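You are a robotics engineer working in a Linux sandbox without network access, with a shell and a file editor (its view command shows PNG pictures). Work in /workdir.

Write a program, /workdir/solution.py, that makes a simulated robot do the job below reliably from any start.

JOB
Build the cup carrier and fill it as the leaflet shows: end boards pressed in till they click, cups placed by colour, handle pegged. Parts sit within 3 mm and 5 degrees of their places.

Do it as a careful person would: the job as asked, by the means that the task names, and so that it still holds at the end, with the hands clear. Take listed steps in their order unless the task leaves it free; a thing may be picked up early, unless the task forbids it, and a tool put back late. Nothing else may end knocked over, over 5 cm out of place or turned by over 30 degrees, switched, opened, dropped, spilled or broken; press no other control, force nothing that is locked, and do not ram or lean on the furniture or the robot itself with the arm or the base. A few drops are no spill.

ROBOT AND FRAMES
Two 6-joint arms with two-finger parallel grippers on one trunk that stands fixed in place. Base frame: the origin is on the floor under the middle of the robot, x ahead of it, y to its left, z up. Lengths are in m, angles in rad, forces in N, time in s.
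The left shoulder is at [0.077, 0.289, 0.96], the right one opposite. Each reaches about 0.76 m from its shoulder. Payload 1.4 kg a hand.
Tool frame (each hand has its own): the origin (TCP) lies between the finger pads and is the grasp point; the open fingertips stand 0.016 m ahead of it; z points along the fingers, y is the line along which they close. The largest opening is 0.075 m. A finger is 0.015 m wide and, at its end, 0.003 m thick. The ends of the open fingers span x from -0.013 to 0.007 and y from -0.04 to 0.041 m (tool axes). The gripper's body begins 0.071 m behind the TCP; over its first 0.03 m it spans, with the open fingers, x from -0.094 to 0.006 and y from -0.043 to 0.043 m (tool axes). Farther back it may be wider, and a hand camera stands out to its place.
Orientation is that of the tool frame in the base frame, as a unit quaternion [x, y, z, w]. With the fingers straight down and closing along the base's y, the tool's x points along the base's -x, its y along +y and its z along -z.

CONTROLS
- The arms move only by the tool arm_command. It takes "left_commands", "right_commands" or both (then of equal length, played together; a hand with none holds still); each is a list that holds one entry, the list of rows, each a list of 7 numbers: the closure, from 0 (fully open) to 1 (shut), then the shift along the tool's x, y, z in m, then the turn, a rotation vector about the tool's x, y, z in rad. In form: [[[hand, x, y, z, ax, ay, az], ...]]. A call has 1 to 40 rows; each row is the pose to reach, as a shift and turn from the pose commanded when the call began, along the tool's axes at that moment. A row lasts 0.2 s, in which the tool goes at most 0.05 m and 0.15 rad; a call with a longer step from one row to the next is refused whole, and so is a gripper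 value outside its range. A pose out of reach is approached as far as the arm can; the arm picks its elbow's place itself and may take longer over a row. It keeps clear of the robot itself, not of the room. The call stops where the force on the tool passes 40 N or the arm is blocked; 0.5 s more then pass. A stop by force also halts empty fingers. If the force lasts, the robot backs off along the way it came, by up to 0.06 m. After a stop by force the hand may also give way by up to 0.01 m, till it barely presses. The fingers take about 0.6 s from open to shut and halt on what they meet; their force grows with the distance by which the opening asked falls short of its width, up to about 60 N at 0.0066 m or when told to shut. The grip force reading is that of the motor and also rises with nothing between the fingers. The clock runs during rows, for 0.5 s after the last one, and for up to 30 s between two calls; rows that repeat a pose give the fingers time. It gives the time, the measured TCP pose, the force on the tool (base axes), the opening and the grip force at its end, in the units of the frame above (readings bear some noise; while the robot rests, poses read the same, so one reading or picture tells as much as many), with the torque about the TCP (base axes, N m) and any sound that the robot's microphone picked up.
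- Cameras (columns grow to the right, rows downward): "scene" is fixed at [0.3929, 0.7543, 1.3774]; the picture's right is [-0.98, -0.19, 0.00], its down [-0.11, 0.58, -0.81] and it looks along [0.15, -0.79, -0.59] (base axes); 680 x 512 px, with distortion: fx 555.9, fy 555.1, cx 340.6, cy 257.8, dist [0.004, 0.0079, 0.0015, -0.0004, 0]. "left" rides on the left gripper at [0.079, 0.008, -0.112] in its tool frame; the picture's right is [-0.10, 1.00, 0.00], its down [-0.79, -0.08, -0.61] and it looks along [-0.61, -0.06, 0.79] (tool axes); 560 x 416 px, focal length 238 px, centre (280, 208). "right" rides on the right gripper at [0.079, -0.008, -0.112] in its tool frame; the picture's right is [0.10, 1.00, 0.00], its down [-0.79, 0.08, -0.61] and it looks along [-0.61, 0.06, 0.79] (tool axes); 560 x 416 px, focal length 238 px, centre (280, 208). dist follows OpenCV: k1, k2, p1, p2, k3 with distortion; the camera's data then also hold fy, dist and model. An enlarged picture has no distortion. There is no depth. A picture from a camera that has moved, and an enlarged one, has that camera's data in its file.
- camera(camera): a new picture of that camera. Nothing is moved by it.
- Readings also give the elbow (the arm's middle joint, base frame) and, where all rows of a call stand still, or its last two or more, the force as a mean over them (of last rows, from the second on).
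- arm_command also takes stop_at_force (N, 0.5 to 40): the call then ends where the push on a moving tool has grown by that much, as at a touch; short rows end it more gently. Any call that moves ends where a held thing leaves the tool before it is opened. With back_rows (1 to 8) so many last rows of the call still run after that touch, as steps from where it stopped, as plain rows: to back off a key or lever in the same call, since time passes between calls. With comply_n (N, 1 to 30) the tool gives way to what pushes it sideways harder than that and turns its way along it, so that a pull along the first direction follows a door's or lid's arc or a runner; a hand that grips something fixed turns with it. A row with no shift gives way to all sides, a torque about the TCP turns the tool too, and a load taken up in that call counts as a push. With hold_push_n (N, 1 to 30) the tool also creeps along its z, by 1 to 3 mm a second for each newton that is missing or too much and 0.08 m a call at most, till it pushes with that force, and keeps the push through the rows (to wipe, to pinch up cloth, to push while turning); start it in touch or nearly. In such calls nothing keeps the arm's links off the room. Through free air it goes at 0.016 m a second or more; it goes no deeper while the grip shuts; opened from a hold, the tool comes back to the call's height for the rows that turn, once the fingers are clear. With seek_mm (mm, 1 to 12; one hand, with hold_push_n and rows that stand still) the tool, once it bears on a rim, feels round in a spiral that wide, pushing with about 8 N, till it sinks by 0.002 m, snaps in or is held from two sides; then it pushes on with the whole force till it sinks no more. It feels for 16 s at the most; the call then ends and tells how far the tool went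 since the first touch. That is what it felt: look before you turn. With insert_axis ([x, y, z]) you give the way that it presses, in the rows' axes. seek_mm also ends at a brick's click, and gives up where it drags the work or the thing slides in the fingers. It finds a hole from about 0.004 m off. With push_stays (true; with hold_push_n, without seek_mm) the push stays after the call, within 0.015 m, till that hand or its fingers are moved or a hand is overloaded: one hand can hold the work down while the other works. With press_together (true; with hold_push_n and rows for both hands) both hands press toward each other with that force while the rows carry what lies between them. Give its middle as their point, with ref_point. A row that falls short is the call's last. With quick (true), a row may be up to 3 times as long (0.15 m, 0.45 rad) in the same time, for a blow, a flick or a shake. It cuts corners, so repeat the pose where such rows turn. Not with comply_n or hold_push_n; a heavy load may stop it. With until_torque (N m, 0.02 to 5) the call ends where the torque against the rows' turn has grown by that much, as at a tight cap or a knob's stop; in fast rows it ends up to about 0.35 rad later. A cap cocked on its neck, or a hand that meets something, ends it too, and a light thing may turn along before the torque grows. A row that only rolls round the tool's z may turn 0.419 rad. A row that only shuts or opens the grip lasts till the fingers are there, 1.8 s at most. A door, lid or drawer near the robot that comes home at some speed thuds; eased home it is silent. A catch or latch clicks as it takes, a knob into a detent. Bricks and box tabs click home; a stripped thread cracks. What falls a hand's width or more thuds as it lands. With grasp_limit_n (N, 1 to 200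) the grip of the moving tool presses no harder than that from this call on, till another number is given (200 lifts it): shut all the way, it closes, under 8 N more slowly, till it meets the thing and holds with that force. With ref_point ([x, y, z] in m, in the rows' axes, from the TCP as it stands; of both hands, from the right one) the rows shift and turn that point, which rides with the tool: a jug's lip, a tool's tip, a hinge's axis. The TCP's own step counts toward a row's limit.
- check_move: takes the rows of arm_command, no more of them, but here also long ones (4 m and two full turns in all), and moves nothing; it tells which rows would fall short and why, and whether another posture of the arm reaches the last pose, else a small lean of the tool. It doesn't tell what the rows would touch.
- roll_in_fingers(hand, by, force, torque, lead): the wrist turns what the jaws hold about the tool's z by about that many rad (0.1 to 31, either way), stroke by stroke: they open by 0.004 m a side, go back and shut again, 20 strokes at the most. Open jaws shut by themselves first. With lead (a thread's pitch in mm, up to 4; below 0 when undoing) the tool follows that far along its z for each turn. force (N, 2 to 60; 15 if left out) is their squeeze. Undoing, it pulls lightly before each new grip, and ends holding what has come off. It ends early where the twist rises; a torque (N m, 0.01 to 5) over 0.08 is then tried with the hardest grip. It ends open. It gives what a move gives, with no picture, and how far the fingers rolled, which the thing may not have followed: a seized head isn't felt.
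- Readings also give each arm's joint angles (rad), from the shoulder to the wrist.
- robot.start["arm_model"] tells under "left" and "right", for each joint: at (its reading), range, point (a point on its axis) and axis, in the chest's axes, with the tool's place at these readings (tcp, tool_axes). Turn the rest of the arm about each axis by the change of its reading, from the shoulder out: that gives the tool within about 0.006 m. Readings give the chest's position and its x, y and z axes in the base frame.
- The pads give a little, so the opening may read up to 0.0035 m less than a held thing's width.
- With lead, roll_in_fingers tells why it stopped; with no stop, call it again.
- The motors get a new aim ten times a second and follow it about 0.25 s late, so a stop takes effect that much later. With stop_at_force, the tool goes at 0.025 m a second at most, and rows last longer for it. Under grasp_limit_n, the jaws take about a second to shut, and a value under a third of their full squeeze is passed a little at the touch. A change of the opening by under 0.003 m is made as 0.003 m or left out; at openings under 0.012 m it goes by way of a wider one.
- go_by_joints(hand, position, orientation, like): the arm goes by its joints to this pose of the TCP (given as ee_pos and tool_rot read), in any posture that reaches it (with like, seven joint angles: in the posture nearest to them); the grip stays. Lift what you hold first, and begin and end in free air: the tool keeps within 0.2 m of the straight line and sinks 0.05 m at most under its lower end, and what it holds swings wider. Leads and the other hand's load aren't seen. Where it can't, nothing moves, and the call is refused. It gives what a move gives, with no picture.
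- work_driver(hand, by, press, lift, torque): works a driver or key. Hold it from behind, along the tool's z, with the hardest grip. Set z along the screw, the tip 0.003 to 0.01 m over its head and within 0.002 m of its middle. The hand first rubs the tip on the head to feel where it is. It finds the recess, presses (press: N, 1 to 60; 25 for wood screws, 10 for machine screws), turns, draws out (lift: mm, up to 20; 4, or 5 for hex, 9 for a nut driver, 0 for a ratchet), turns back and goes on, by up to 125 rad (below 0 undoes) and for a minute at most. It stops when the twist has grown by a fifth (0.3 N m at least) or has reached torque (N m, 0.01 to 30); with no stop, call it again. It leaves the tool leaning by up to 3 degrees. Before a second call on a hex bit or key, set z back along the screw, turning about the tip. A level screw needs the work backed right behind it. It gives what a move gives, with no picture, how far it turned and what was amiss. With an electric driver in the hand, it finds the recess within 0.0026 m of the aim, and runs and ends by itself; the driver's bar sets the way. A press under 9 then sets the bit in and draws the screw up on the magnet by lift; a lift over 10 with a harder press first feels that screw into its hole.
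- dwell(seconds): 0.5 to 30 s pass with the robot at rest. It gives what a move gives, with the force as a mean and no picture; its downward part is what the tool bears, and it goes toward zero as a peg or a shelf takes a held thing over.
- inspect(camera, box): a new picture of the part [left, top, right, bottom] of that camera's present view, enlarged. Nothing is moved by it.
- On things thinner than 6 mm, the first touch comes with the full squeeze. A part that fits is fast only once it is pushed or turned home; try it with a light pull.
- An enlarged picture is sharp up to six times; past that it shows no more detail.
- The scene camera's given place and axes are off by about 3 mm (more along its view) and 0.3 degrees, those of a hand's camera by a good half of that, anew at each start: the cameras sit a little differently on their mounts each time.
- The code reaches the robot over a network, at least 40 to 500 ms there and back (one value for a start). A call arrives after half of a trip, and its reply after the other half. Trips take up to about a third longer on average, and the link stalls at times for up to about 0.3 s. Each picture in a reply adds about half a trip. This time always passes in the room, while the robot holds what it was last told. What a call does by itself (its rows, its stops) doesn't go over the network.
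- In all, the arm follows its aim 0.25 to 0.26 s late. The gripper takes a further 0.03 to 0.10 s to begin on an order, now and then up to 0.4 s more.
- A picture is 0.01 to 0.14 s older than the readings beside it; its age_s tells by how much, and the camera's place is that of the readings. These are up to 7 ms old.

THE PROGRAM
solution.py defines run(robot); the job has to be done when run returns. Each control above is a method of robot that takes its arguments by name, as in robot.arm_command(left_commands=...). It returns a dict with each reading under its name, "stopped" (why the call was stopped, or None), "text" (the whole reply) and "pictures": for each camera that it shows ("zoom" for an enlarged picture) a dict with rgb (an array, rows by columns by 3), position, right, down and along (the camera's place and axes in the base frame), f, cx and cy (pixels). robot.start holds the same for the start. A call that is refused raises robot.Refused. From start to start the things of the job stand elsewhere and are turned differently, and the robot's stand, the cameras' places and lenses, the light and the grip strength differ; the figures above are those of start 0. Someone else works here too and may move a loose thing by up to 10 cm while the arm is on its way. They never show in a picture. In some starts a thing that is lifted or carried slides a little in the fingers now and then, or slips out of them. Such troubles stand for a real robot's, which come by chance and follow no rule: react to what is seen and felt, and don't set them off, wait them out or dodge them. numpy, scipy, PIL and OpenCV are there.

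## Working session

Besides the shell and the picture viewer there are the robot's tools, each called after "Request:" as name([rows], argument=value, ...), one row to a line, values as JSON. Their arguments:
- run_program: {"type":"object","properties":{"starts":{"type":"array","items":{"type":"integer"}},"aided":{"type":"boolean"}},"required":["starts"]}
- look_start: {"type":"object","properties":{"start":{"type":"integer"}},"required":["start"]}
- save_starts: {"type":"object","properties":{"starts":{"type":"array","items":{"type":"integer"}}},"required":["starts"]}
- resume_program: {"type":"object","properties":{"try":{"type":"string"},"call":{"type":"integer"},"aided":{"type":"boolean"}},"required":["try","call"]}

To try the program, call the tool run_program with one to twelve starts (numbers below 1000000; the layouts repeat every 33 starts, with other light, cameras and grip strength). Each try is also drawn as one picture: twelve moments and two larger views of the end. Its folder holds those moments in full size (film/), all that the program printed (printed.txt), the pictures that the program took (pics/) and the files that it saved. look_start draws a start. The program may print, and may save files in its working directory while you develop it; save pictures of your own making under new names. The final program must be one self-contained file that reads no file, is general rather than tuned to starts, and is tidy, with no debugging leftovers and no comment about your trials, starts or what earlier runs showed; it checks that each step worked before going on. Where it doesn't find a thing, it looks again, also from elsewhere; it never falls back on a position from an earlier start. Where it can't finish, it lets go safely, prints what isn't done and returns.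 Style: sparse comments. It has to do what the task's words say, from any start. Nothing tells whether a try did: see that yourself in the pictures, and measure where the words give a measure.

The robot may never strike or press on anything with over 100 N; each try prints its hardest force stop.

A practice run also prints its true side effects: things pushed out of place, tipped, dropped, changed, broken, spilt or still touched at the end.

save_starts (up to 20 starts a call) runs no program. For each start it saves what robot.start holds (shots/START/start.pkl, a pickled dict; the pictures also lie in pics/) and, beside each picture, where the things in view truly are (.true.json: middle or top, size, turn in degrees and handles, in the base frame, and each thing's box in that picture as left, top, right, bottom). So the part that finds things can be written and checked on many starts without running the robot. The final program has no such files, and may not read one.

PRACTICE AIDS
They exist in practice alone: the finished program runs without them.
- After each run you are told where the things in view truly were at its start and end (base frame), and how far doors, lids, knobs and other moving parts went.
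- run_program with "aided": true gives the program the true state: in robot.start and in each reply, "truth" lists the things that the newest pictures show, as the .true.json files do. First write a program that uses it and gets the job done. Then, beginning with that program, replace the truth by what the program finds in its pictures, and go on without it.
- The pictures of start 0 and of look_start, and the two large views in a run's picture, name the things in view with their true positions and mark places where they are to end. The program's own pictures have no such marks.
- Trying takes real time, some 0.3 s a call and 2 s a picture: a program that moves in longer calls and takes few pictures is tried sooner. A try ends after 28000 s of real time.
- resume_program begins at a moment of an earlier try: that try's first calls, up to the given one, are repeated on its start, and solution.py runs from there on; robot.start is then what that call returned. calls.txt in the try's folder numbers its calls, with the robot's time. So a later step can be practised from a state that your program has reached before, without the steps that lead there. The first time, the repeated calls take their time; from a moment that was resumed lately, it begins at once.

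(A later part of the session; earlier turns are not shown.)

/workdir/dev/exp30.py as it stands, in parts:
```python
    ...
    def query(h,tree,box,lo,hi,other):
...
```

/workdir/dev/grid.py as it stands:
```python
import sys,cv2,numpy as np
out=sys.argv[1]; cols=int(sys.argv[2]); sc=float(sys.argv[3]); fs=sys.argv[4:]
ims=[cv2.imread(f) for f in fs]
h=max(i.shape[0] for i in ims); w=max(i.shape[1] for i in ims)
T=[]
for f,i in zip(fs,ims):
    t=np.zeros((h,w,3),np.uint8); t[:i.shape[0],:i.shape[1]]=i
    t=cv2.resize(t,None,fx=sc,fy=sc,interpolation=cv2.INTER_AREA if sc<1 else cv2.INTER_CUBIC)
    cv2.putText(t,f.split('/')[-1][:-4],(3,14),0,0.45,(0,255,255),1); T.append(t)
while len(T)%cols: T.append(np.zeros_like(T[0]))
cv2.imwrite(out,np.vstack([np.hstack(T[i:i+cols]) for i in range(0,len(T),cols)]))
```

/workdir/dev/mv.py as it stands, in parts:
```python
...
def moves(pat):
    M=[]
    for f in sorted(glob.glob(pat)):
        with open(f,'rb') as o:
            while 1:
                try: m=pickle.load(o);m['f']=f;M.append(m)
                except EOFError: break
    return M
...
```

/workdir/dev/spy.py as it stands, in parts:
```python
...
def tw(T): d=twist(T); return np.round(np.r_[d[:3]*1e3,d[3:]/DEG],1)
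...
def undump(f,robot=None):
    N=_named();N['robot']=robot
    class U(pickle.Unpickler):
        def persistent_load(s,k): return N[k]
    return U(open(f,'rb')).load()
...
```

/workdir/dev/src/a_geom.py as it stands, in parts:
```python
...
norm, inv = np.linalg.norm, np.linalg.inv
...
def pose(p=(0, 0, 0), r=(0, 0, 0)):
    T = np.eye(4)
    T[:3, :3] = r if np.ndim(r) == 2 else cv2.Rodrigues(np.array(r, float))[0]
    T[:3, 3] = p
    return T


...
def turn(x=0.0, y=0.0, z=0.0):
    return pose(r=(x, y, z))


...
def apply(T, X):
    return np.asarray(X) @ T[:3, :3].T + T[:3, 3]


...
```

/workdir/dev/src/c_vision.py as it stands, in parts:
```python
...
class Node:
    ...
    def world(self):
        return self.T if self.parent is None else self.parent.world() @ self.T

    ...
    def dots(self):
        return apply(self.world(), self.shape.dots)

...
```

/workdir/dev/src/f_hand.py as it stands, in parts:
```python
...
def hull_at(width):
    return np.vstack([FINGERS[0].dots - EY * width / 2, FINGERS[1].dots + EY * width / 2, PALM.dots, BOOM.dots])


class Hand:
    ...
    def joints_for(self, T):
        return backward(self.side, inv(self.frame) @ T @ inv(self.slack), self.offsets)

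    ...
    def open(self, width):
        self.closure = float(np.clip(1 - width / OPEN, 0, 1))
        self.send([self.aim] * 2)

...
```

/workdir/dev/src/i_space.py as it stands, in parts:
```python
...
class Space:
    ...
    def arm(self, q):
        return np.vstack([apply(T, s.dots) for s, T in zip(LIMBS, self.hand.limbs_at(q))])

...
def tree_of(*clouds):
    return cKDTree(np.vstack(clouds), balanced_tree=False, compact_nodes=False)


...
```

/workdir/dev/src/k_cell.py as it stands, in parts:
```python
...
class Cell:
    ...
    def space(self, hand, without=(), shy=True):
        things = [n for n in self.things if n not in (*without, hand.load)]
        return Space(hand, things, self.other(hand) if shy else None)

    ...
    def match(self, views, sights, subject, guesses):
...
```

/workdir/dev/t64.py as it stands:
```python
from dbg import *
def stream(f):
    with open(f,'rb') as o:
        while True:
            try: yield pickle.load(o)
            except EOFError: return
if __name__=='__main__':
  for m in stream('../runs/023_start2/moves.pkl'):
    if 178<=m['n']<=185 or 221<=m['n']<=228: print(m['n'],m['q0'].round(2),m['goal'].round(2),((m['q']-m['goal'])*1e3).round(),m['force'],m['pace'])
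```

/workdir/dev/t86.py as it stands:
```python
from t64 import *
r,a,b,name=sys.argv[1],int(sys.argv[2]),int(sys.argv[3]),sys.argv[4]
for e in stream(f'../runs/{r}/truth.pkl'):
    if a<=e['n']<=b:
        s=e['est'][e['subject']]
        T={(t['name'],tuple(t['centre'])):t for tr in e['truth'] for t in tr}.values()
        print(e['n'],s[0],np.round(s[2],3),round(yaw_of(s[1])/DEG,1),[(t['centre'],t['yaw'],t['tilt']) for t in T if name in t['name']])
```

View /workdir/dev/v/a.png

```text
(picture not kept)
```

```bash
cd /workdir/dev; cat src/c_vision.py
```

```text
# ---------------------------------------------------------------- fitting the shapes to pictures

class Node:
    """A frame that rides on its parent; it may carry a shape, and `play` is how far it may be from where it was."""

    def __init__(self, name, shape=None, T=None, parent=None, play=None):
        self.name, self.shape, self.parent, self.play = name, shape, parent, play
        self.T = np.eye(4) if T is None else T
        self.seat, self.share = None, 1.0

    def world(self):
        return self.T if self.parent is None else self.parent.world() @ self.T

    def chain(self):
        return [self] + ([] if self.parent is None else self.parent.chain())

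    def attach(self, parent):
        T = self.world()
        self.parent, self.T = parent, T if parent is None else inv(parent.world()) @ T

    def dots(self):
        return apply(self.world(), self.shape.dots)

    def middle(self):
        return apply(self.world(), self.shape.centre)


def corners(node, T=None):
    return apply(node.world() if T is None else T, node.shape.corners)


def settle(poses):
    for node, T in poses.items():
        node.T = T


def camera_pose(picture):
    u, _, vt = np.linalg.svd(np.c_[picture['right'], picture['down'], picture['along']])
    return pose(picture['position'], u @ vt)


def sample(image, uv):
    flat_uv = np.asarray(uv, np.float32).reshape(-1, 2)
    n = len(flat_uv)
    grid = np.zeros((n // 1024 + 1, 1024, 2), np.float32)
    grid.reshape(-1, 2)[:n] = flat_uv
    out = cv2.remap(image, grid, None, cv2.INTER_LINEAR, borderMode=cv2.BORDER_REPLICATE)
    return out.reshape(-1, *image.shape[2:])[:n].reshape(np.shape(uv)[:-1] + image.shape[2:])


def hue_score(tone, hue):
    """How well tones (log colours, less that of the cloth) agree with a hue."""
    a, b, light = tone[..., 0] - tone[..., 1], tone[..., 1] - tone[..., 2], tone.mean(-1)
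    if hue == 'wood':
        return ramp(a + b, 0.35, 0.58) * ramp(b - 0.35 * a, -0.05, 0.05) * ramp(a, 0, 0.1)
    if hue == 'red':
        return ramp(a - 2 * b, 0.1, 0.35) * ramp(a, 0.2, 0.4)
    if hue == 'green':
        return ramp(b - a, 0.15, 0.3) * ramp(a, 0.1, 0)
    if hue == 'blue':
        return np.maximum(ramp(-a - b, 0.15, 0.35), ramp(-b, 0.02, 0.14) * ramp(light, -0.4, -0.8))
    if hue == 'white':
        return ramp(np.hypot(a - 0.17, b - 0.2), 0.2, 0.12) * ramp(light, -0.7, -0.4)
    if hue == 'dark':
        return ramp(light, -0.1, -0.4)
    return ramp(np.hypot(a, b), 0.14, 0.07)


class View:
    """A hand's picture, taken from the frame `eye` past the nodes in `body`."""

    def __init__(self, picture, eye, body=(), cloth=None):
        self.eye, self.body = eye, list(body)
        self.f = float(picture['f'])
        self.c = np.array([picture['cx'], picture['cy']], float) - PIXEL_MIDDLE
        self.rgb = np.ascontiguousarray(picture['rgb'])
        self.size = np.array(self.rgb.shape[1::-1])
        self.cloth = self.commonest_tone() if cloth is None else cloth
        self.tones, self.zoom = {}, 1.0

    def commonest_tone(self):
        spots = np.mgrid[0.3:0.7:0.005, -0.45:0.45:0.005, TABLE:TABLE + 1].reshape(3, -1).T
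        tone = np.log(sample(cv2.blur(self.rgb, (5, 5)), self.project(spots[self.sees(spots, [])])) + 14.0)
        chroma = np.diff(tone)
        near = norm(chroma[::20, None] - chroma, axis=2) < 0.04
        return np.median(tone[near[near.sum(1).argmax()]], 0).astype(np.float32)

    def tone(self, blur):
        if blur not in self.tones:
            self.tones[blur] = np.log(cv2.GaussianBlur(self.rgb.astype(np.float32), (0, 0), blur) + 14) - self.cloth
        return self.tones[blur]

    def freeze(self):
        """Cuts the view loose from its hand, which may then move on."""
        self.eye = Node('eye', T=self.eye.world())
        self.body = [Node(n.name, n.shape, inv(self.eye.T) @ n.world(), self.eye) for n in self.body]
        return self

    def cover(self, nodes):
        """The pixels that the nodes or the robot take up."""
        mask = np.zeros(self.rgb.shape[:2], np.uint8)
        for node in [*nodes, *self.body]:
            P = apply(inv(self.eye.world()) @ node.world(), node.shape.quads)
            for quad in np.round(self.pixels(P[P[..., 2].min(1) > 0.01])).astype(np.int32):
                cv2.fillConvexPoly(mask, quad, 1)
        return cv2.dilate(mask, np.ones((5, 5), np.uint8))

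    def pixels(self, P):
        return self.f * P[..., :2] / np.maximum(P[..., 2:], 1e-3) + self.c

    def project(self, X):
        return self.pixels(apply(inv(self.eye.world()), X))

    def inside(self, uv, margin=2):
        return ((uv >= margin) & (uv <= self.size - 1 - margin)).all(-1)

    def rays(self, uv):
        uv = np.asarray(uv, float)
        return np.concatenate([(uv - self.c) / self.f, np.ones(uv.shape[:-1] + (1,))], -1)

    def on_level(self, uv, z):
        T = self.eye.world()
        d = self.rays(uv) @ T[:3, :3].T
        return T[:3, 3] + d * ((z - T[2, 3]) / d[..., 2:])

    def sees(self, X, hiders, slack=0.4 * MM):
        from_world = inv(self.eye.world())
        P = apply(from_world, X)
        seen = (P[:, 2] > 0.02) & self.inside(self.pixels(P))
        reach = 1 - slack / norm(P, axis=1)
        for node in [*self.body, *hiders]:
            pick = np.flatnonzero(seen)
            if not len(pick):
                break
            s, T = node.shape, from_world @ node.world()
            origin, d = inv(T)[:3, 3], P[pick] @ T[:3, :3] + 1e-12
            t0, t1 = (s.lo - origin) / d, (s.hi - origin) / d
            enter, leave = np.minimum(t0, t1).max(1), np.maximum(t0, t1).min(1)
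            near = (enter <= leave) & (leave > 0) & (enter < reach[pick])
            if not near.any():
                continue
            pick, d = pick[near], d[near]
            depth = ((s.quads[:, 0] - origin) * s.normals).sum(1)
            front = depth < -1e-7
            V = s.quads[front] - origin
            walls = np.cross(V, np.roll(V, -1, 1)).transpose(1, 2, 0)
            i, j = np.nonzero(np.logical_and.reduce([d @ wall <= 1e-14 for wall in walls]))
            t = depth[front][j] / np.minimum((d[i] * s.normals[front][j]).sum(1), -1e-12)
            seen[pick[i[t < reach[pick[i]]]]] = False
        return seen

    def shows(self, node, hiders):
        """The area, in pixels, over which the node should show, and the part of it that has its hue."""
        T, s = node.world(), node.shape
        step = len(s.dots) // 400 + 1
        X = apply(T, s.dots[::step] + 0.5 * MM * s.facing[::step])
        sight = self.eye.world()[:3, 3] - X
        area = (sight * (s.facing[::step] @ T[:3, :3].T)).sum(1) / norm(sight, axis=1) ** 3
        area = np.maximum(area, 0) * self.sees(X, hiders) * step * (3.5 * MM * self.f) ** 2
        return area.sum(), area @ hue_score(sample(self.tone(0.7), self.project(X)), s.hue)


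PIXEL_MIDDLE = 0.5


class Outline:
    """Points on the edges of a node that a view can see, and the picture's edges near each of them."""

    def __init__(self, view, node, hiders, gap):
        self.view, self.node = view, node
        s, T = node.shape, inv(view.eye.world()) @ node.world()
        sight = unit(inv(T)[:3, 3] - (s.a + s.b) / 2)
        f1, f2 = (s.n1 * sight).sum(1), (s.n2 * sight).sum(1)
        rim = (f1 > 0) != (f2 > 0)
        A, B = apply(T, s.a), apply(T, s.b)
        k = np.flatnonzero((rim | (s.sharp & (f1 > 0))) & (np.maximum(A[:, 2], B[:, 2]) > 0.03))
        length = norm(np.cross(s.b[k] - s.a[k], sight[k]), axis=1) * view.f / np.maximum((A + B)[k, 2] / 2, 0.08)
        count = np.clip(np.round(length / gap), 1, 150).astype(int)
        e = np.repeat(k, count)
        along = (np.arange(len(e)) - np.repeat(np.cumsum(count) - count, count) + 0.5) / np.repeat(count, count)
        span = np.repeat(length / count, count)
        X = s.a[e] + (s.b - s.a)[e] * along[:, None]
        ok = span > (0.3 if s is PEG else 1.2)
        ok[ok] = view.sees(apply(node.world(), X[ok]), hiders)
        e = e[ok]
        self.X, self.span, self.rim = X[ok], np.minimum(span[ok], gap), rim[e]
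        self.tangent, self.out = unit(s.b - s.a)[e], unit(s.n1 + s.n2)[e]
        self.weight = self.span / gap
        self.edge = e

    def locate(self):
        T = inv(self.view.eye.world()) @ self.node.world()
        self.P = apply(T, self.X)
        return self.view.pixels(self.P)

    def aim(self):
        self.uv = self.locate()
        R = (inv(self.view.eye.world()) @ self.node.world())[:3, :3]
        self.along = unit(self.view.pixels(self.P + 1e-4 * self.tangent @ R.T) - self.uv)
        self.normal = self.along[:, ::-1] * [1, -1]
        outward = self.view.pixels(self.P + 1e-4 * self.out @ R.T) - self.uv
        self.normal *= np.where((self.normal * outward).sum(1) < 0, -1, 1)[:, None]

    def profile(self, reach, blur):
        """Strength of the picture's edges along each point's normal."""
        self.aim()
        step = max(0.5, blur * 0.6)
        pad = int(round((1.2 + blur) / step))
        offsets = np.arange(-int(reach / step) - pad, int(reach / step) + pad + 1) * step
        side = np.linspace(-0.4, 0.4, 5)[:, None, None] * self.span[:, None] * self.along
        grid = (self.uv + side)[:, :, None] + offsets[:, None] * self.normal[:, None]
        tone = sample(self.view.tone(blur), grid).mean(0)
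        slope = (tone[:, pad + 1:tone.shape[1] - pad + 1] - tone[:, pad - 1:-pad - 1]) * (0.6 + blur) / step
        grey = slope.mean(2)
        strength = np.sqrt(grey ** 2 + 1.5 * ((slope - grey[..., None]) ** 2).sum(2))
        own = hue_score(tone, self.node.shape.hue)
        inner, outer = own[:, :-2 * pad], own[:, 2 * pad:]
        fits = np.where(self.rim[:, None], inner, np.maximum(inner, outer))
        return offsets[pad:-pad], strength, 0.1 + 0.9 * fits

    def search(self, reach, blur):
        offsets, g, fits = self.profile(reach, blur)
        left, mid, right = g[:, :-2], g[:, 1:-1], g[:, 2:]
        worth = np.where((mid > left) & (mid >= right), ramp(mid, 0.015, 0.3) ** 0.7 * fits[:, 1:-1], 0)
        where = offsets[1:-1] + (offsets[1] - offsets[0]) * np.clip(
            (right - left) / np.maximum(2 * (2 * mid - left - right), 1e-9), -0.5, 0.5)
        top = np.argsort(-worth, 1)[:, :5]
        self.found, self.worth = np.take_along_axis(where, top, 1), np.take_along_axis(worth, top, 1)

    def match(self, width):
        miss = self.found - ((self.locate() - self.uv) * self.normal).sum(1)[:, None]
        w = self.worth * np.exp(-0.5 * (miss / width) ** 2)
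        total = w.sum(1)
        return (w * miss).sum(1) / (total + 1e-9), total / (total + 0.12)

    def jacobian(self, free):
        eye, P = self.view.eye.world(), self.P
        grad = np.c_[self.normal, -(self.normal * P[:, :2]).sum(1) / P[:, 2]] * (self.view.f / P[:, 2:]) @ eye[:3, :3].T
        X = apply(eye, P)
        J = np.zeros((len(P), 6 * len(free)))
        for i, node in enumerate(free):
            sign = (node in self.node.chain()) - (node in self.view.eye.chain())
            if sign:
                T = node.world()
                J[:, 6 * i:6 * i + 6] = sign * np.c_[grad @ T[:3, :3], np.cross(X - T[:3, 3], grad) @ T[:3, :3]]
        return J


COARSE = [(14, 2.0, 6, 3), (7, 1.2, 3, 1.5), (4, 0.7, 1.5, 0.7), (3, 0.7, 0.8, 0.6)]
FINE, WIDE = COARSE[1:], [(26, 3.2, 11, 5)] + COARSE


class Fit:
    """Moves the nodes in `free` (node: spread of its prior) till the edges of `nodes` lie on those in the views."""

    def __init__(self, views, nodes, hiders, free, stages=COARSE, priors=None, gap=9):
        order = list(free)
        priors = {**{n: n.T if n.seat is None else n.seat for n in order}, **(priors or {})}
        stiff = np.concatenate([np.maximum(free[n], 1e-6) ** -2.0 for n in order] or [np.zeros(0)])
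        H = np.diag(stiff)
        for k, (reach, blur, wide, narrow) in enumerate(stages):
            if k in (0, len(stages) - 2):
                lines = [Outline(v, n, hiders, gap) for v in views for n in nodes]
                lines = [o for o in lines if len(o.X)]
            scales = [o.view.zoom ** (0.3 + 0.23 * (len(stages) - 1 - k)) for o in lines]
            for o, scale in zip(lines, scales):
                o.search(reach * scale, blur * scale)
            J = np.vstack([o.jacobian(order) for o in lines] or [np.zeros((0, len(stiff)))])
            for width in np.geomspace(wide, narrow, 6) if lines and order else ():
                miss, w = np.hstack([np.array(o.match(width * s)) * [o.weight ** 0, o.weight / (1 + width * s) ** 2]
                                     for o, s in zip(lines, scales)])
                off = np.concatenate([twist(inv(priors[n]) @ n.T) for n in order])
                H = J.T @ (J * w[:, None]) + np.diag(stiff)
                step = 1.3 * np.linalg.solve(H, J.T @ (w * miss) - stiff * off)
                for i, n in enumerate(order):
                    n.T = n.T @ untwist(step[6 * i:6 * i + 6])
        self.lines, self.order, self.covariance = lines, order, np.linalg.inv(H)
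        self.cost = sum(((twist(inv(priors[n]) @ n.T) / np.maximum(free[n], 1e-6)) ** 2).sum() for n in order)
        for o in lines:
            o.hold = o.match(0.8 * o.view.zoom ** 0.5)[1]

    def support(self, nodes, view=None):
        """The share of the nodes' edge points that the pictures bear out, and their number."""
        lines = [o for o in self.lines if o.node in nodes and view in (None, o.view)]
        count = sum(o.weight.sum() for o in lines)
        return sum((o.hold * o.weight).sum() for o in lines) / max(count, 1e-6), count

    def doubt(self, node):
        i = 6 * self.order.index(node)
        return np.sqrt(np.diag(self.covariance)[i:i + 6])
```

```bash
cd /workdir/dev; cat > t87.py <<'E'
from t64 import *
import dbg
for n in (647,649):
    job,views,sights,subject,guesses=undump(f'../runs/031_start64/look{n:04d}.pkl')
    h=job.hands[1]
    print(n,'before',tw(inv(h.tool.T)@subject.world()),h.q,h.offsets,tw(h.slack))
    job.match(views,sights,subject,guesses)
    print(n,'after',tw(inv(h.tool.T)@subject.world()),tw(h.slack))
    T=subject.world()@pose((0.0008,0,0.0305),(0,math.pi,0))
    print(h.joints_for(T),h.joints_for(T@turn(z=math.pi)))
E
OMP_NUM_THREADS=1 python t87.py; sed -n '650,652p' ../runs/031_start64/calls.txt | cut -c1-600
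```

```text
647 before [   2.7   -0.8   57.7    0.3 -179.6    0.4] [ 0.0416  1.2194  0.6287  1.2153  1.524  -1.5214] [-0.0104  0.0188 -0.0008  0.059   0.0295  0.0292] [ 1.  -0.7  1.6 -0.2  0.1  0.1]
  . look [1.3] [np.float64(0.88)] 5 [-2.4  2.5  1.8 -0.3 -0.2  0. ] [np.float64(0.52), np.float64(1.32)] 0.88 [np.float64(0.88)]
647 after [   7.9   -6.5   55.8    1.  -179.5   -0. ] [-1.3  1.7  3.4 -0.5 -0.1  0.2]
(array([ 0.0315,  1.3061,  0.5576,  1.2   ,  1.5334, -1.521 ]), np.float64(0.059121964495841284)) (array([-0.131 ,  1.3211,  0.5304,  1.2313,  1.5328,  1.4579]), np.float64(0.03477260070891819))
649 before [   1.3    0.7   41.8    0.1 -179.9    0.2] [ 0.0315  1.3     0.5246  1.2367  1.5316 -1.5217] [-0.0104  0.0188 -0.0008  0.059   0.0295  0.0292] [-1.3  1.7  3.4 -0.5 -0.1  0.2]
  . look [1.4] [np.float64(0.88)] 14 [ 0.4  4.5  6.1 -0.1  0.   0. ] [np.float64(0.29), np.float64(0.45), np.float64(1.32)] 0.88 [np.float64(0.88)]
649 after [   0.3  -10.4   35.7    0.  -179.9    0.1] [-0.9  6.3  9.5 -0.6 -0.   0.2]
(array([ 0.0316,  1.4511,  0.2409,  1.3699,  1.533 , -1.5212]), np.float64(-0.20146708707544203)) (array([-0.1303,  1.3573,  0.433 ,  1.2941,  1.5335,  1.4583]), np.float64(-0.034822580625183175))
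650 1207.7 s arm_command
651 1212.5 s arm_command
652 1214.4 s arm_command
```

```bash
cd /workdir/dev; cat > t87.py <<'E'
from t64 import *
import dbg
for e in stream('../runs/031_start65/moves.pkl'):
    if 648<=e['n']<=653: print(e['n'],e['q0'],e['q'],e['goal'],e['force'])
for n in (650,652):
    job,views,sights,subject,guesses=undump(f'../runs/031_start65/look{n:04d}.pkl')
    h=job.hands[0]
    print(n,'before',tw(inv(h.tool.T)@subject.world()),h.q,h.offsets,tw(h.slack))
    sp=job.space(h,[subject]);hull=hull_at(h.width)
    for t in job.things:
        tr=tree_of(t.dots());d=min(tr.query(sp.arm(h.q))[0].min(),9),tr.query(apply(h.tool.T,hull))[0].min()
        if min(d)<.06: print('  ',t.name,np.round(d,3))
# all looks: size of the tool correction against the elbow angle
import glob,re
rows=[]
for r in sorted(glob.glob('../runs/03[01]_*')):
    M=list(stream(r+'/moves.pkl'))
    for l in open(r+'/log.txt'):
        m=re.match(r'(\d+) \d+s look \[([\d.]+)\] \[[\d.]+\] \d+ \[([^\]]*)\]',l)
        if m:
            n=int(m[1]);c=np.array(m[3].split(),float);mv=[e for e in M if e['n']<n][-1]
            rows.append((norm(c[:3]),r[8:],n,mv['q'],c))
rows.sort(key=lambda r:-r[0])
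for r in rows[:22]: print(round(r[0],1),*r[1:])
print(len(rows),[ (round(r[0],1),round(r[3][2],2)) for r in rows if r[3][2]<.75])
E
OMP_NUM_THREADS=1 python t87.py
```

```text
648 [1.1417 0.4803 0.6969 1.4522 2.2553 0.6603] [ 0.4399  0.9252  0.5806  0.9044  0.9378 -0.8024] [ 0.437   0.9408  0.5578  0.9077  0.9297 -0.8068] [-0.3  0.9  0.6]
649 [ 0.4399  0.9252  0.5806  0.9044  0.9378 -0.8024] [ 0.4446  1.2806  0.5926  0.766   0.9552 -0.8203] [ 0.4457  1.2836  0.5922  0.7749  0.9589 -0.8172] [ 0.4 -0.5  0.9]
651 [ 0.4446  1.2806  0.5926  0.766   0.9552 -0.8203] [ 0.4452  1.3746  0.4286  0.8338  0.9577 -0.8215] [ 0.4472  1.3786  0.433   0.8346  0.9587 -0.8228] [-3.3  2.3  0.4]
650 before [ -47.    -2.   121.5   -0.5 -137.4   -0.5] [ 0.4446  1.2806  0.5926  0.766   0.9552 -0.8203] [-0.0261  0.009   0.0134  0.0482 -0.0096 -0.0824] [-0.7  0.4 -0.3 -0.1  0.1  0.1]
   handle bar [0.169 0.034]
652 before [ -54.4   -2.7  115.    -0.  -137.7   -0.5] [ 0.4452  1.3746  0.4286  0.8338  0.9577 -0.8215] [-0.0261  0.009   0.0134  0.0482 -0.0096 -0.0824] [ 2.9 -3.   0.3  0.2  0.3 -0.1]
   handle bar [0.162 0.025]
14.2 031_start65 652 [ 0.4452  1.3746  0.4286  0.8338  0.9577 -0.8215] [ 8.  -8.4  8.2  0.2  0.5  0.5]
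7.6 031_start64 649 [ 0.0315  1.3     0.5246  1.2367  1.5316 -1.5217] [ 0.4  4.5  6.1 -0.1  0.   0. ]
7.0 031_start64 655 [ 0.0533  1.0916  0.8526  0.735   1.1435 -0.8236] [-3.6 -4.7 -3.8  0.2 -0.  -0.3]
6.9 030_start51 276 [-0.5345  0.1172  2.0447  0.6331  1.4566 -0.2715] [-0.3  5.1 -4.6  0.4 -0.2 -0.1]
6.0 031_start4 537 [-0.4197  0.1262  2.2472  0.3441  1.5946  0.0476] [-0.8  2.   5.6 -0.6 -0.5  0.3]
5.9 031_start64 198 [-0.42    0.5298  1.8416  0.4563  1.5258 -0.0825] [ 0.5  0.3  5.9 -0.6 -0.4  0.1]
5.9 030_start44 205 [-0.3004  0.9279  1.1528  0.7135  1.5731  0.0354] [-0.8 -1.5  5.6 -0.3 -0.3  0.1]
5.8 031_start1 468 [-0.6033  0.3382  1.9591  0.6161  1.5712 -0.0569] [ 1.2  2.   5.3 -0.3  0.1  0. ]
5.6 030_start55 825 [-0.1764  0.5349  1.9249  0.7033  1.5667 -1.5684] [-2.5 -0.1  5.  -0.2 -0.5 -0.1]
5.5 030_start59 236 [-0.1571  0.7369  1.2118  0.946   1.602   0.1112] [-0.9 -0.1  5.4 -0.4  0.6 -0. ]
5.4 031_start40 286 [-0.164   0.2019  1.8892  0.6437  1.701   0.0677] [ 1.2 -0.9  5.2 -0.4  0.4  0.2]
5.4 030_start58 280 [-0.2321  0.569   1.394   0.8941  1.4244 -0.5397] [ 3.1  1.6  4.1 -0.2  0.6  0.1]
5.2 030_start57 391 [-0.059   0.2983  2.093   0.1726  1.5426 -0.0267] [ 1.4  2.3  4.4 -0.3  0.6  0.2]
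5.1 031_start1 219 [-0.2354  0.6663  1.6188  0.5736  1.5977  0.1614] [ 0.8 -0.   5.  -0.1  0.4  0.1]
4.9 031_start65 650 [ 0.4446  1.2806  0.5926  0.766   0.9552 -0.8203] [ 3.5 -3.4  0.7  0.3  0.2 -0.2]
4.9 030_start46 208 [-0.4794  0.3595  2.1087  0.3772  1.5565 -0.124 ] [ 1.1  0.1  4.8 -0.3  0.   0.1]
4.9 031_start40 431 [0.3276 0.2891 2.0368 0.8101 1.565  1.394 ] [-2.9 -1.2  3.7 -0.1 -0.1 -0. ]
4.8 031_start1 462 [-0.3834  0.2835  2.0216  0.6084  1.5396 -0.1175] [ 1.2  2.7  3.8 -0.3  0.3  0.1]
4.8 031_start40 555 [ 0.1316 -0.063   2.4178  0.623   1.4348 -0.6189] [ 0.9 -0.9  4.6  0.1 -0.6  0. ]
4.8 030_start52 283 [-0.3132  0.474   1.676   0.6266  1.6222  0.0379] [ 0.7 -0.1  4.7 -0.   0.2 -0.1]
4.7 031_start64 707 [-0.4224  0.4131  2.1922 -0.0812  1.5247 -0.0486] [ 2.   2.   3.7 -0.1  0.8  0. ]
4.6 031_start39 606 [ 0.1373  1.1066  0.8702  0.648   1.3048 -0.4772] [-2.6  0.6 -3.8  0.1  0.1 -0.1]
1045 [(np.float64(14.2), np.float64(0.43)), (np.float64(7.6), np.float64(0.52)), (np.float64(4.9), np.float64(0.59)), (np.float64(4.2), np.float64(0.73)), (np.float64(3.9), np.float64(0.63)), (np.float64(3.8), np.float64(0.75)), (np.float64(3.2), np.float64(0.73)), (np.float64(1.9), np.float64(0.6)), (np.float64(1.8), np.float64(0.74)), (np.float64(1.8), np.float64(0.73)), (np.float64(1.7), np.float64(0.65)), (np.float64(1.6), np.float64(0.59)), (np.float64(1.6), np.float64(0.64)), (np.float64(1.6), np.float64(0.71)), (np.float64(1.5), np.float64(0.7)), (np.float64(1.5), np.float64(0.65)), (np.float64(1.1), np.float64(0.72)), (np.float64(1.0), np.float64(0.67)), (np.float64(0.7), np.float64(0.74)), (np.float64(0.7), np.float64(0.73)), (np.float64(0.6), np.float64(0.74)), (np.float64(0.6), np.float64(0.67)), (np.float64(0.6), np.float64(0.61)), (np.float64(0.4), np.float64(0.68)),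 (np.float64(0.2), np.float64(0.56))]
```

```bash
cd /workdir/dev; python t86.py 031_start47 640 665 "long slat" | cut -c1-260;  python t86.py 031_start47 1030 1040 "long slat" | cut -c1-260; sed -n '512,526p' ../runs/031_start47/log.txt | cut -c1-200; tail -8 ../runs/031_start47/log.txt | cut -c1-200;  r=../runs/031_start47; python grid.py v/a.png 1 1.4 $r/look0662.jpg $r/look1033.jpg
```

```text
642 base [0.42  0.053 0.737] 57.7 [([0.363, 0.089, 0.761], -122.0, 0), ([0.416, 0.057, 0.761], -122.0, 0), ([0.468, 0.024, 0.761], -122.0, 0)]
646 end board [ 0.369 -0.026  0.805] -32.8 [([0.363, 0.089, 0.761], -122.0, 0), ([0.416, 0.057, 0.761], -122.0, 0), ([0.468, 0.024, 0.761], -122.0, 0)]
648 end board [ 0.369 -0.026  0.805] -32.7 [([0.363, 0.089, 0.761], -122.0, 0), ([0.416, 0.057, 0.761], -122.0, 0), ([0.468, 0.024, 0.761], -122.0, 0)]
657 end board [0.41  0.036 0.805] -32.9 [([0.404, 0.153, 0.761], -122.0, 0), ([0.456, 0.12, 0.761], -122.0, 0), ([0.508, 0.086, 0.761], -122.0, 0)]
662 base [0.46  0.116 0.737] 57.6 [([0.404, 0.153, 0.761], -122.0, 0), ([0.456, 0.12, 0.761], -122.0, 0), ([0.508, 0.086, 0.761], -122.0, 0)]
1033 base [0.461 0.117 0.737] 57.4 [([0.405, 0.154, 0.761], -122.0, 0), ([0.458, 0.121, 0.761], -123.0, 0), ([0.51, 0.088, 0.761], -122.0, 0)]
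657 1151s look [1.6] [0.76] 33 [-1.3 -2.1 -1.3  0.1 -0.   0.1] [0.81, 1.18] 0.84 [0.84]
657 1151s watch 1.4 1008 [ 0.1574 -0.136  -0.1386]
657 1151s travel left [1, 2, 0]
659 1156s watch 1.8 1685 [ 0.0152  0.2075 -0.1386]
659 1156s travel right [0, 1, 0]
662 1163s look [1.6, 1.8] [0.75, 0.79] 29 [ 0.8  1.   0.4  0.1  0.4 -0.2] [ 0.9 -0.6  1.6  0.3 -0.5  0.1] [1.18, 1.19] 0.85 [0.77, 0.86]
662 1163s review [('long slat', 1.2), ('long slat', 0.9), ('long slat', 5.3), ('cross slat', 0.4), ('cross slat', 0.4), ('end board', 1.0), ('end board', 0.6), ('green cup', 0.9), ('green cup', 1.7), 
662 1163s travel right [0, 1, 0]
664 1172s travel left [0, 1, 0]
665 1178s watch 5.7 2055 [ 0.1493  0.1967 -0.1703]
665 1178s travel right [0, 2, 3]
669 1189s look [2.6, 3.1] [0.79, 0.77] 36 [-0.3  0.3  1.2  0.  -0.   0.2] [-0.5 -0.3 -0.8 -0.3  0.3 -0.2] [1.14, 1.14] 0.73 [0.76, 0.68]
669 1189s      seen [-1.3 -0.1 -0.   0.  -0.  -0. ] [-2.   1.  -0.7] [0. 0. 0. 0. 0. 0.]
669 1189s checkpoint
669 1189s PLAN handle bar right True 5.8 [-117.7    0.    10.7    0.   138.     0. ] 0.022499997791886828 0.005716506224295815 [ 0.71    0.3737  1.9609  0.0754  1.3431 -0.1782]
1035 1722s travel right [0, 2, 1]
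1037 1728s watch 3.3 659 [ 0.1918 -0.1509 -0.0544]
1037 1728s travel left [5, 2, 4]
1042 1744s look [4.0, 4.0] [0.79, 0.83] 62 [ 0.8  0.9 -0.2  0.5 -0.2 -0.2] [ 1.4  0.9  0.8 -0.  -0.1 -0. ] [0.99, 1.18] 0.77 [0.74, 0.8]
1042 1744s      seen [-0.6  0.4  0.4 -0.2 -2.9 -0. ] [1.8 2.4 1.1] [0. 0. 0. 0. 0. 0.]
1042 1744s travel left [2, 2, 5]
1045 1760s travel right [0, 1, 0]
1046 1766s end 2426 279
```

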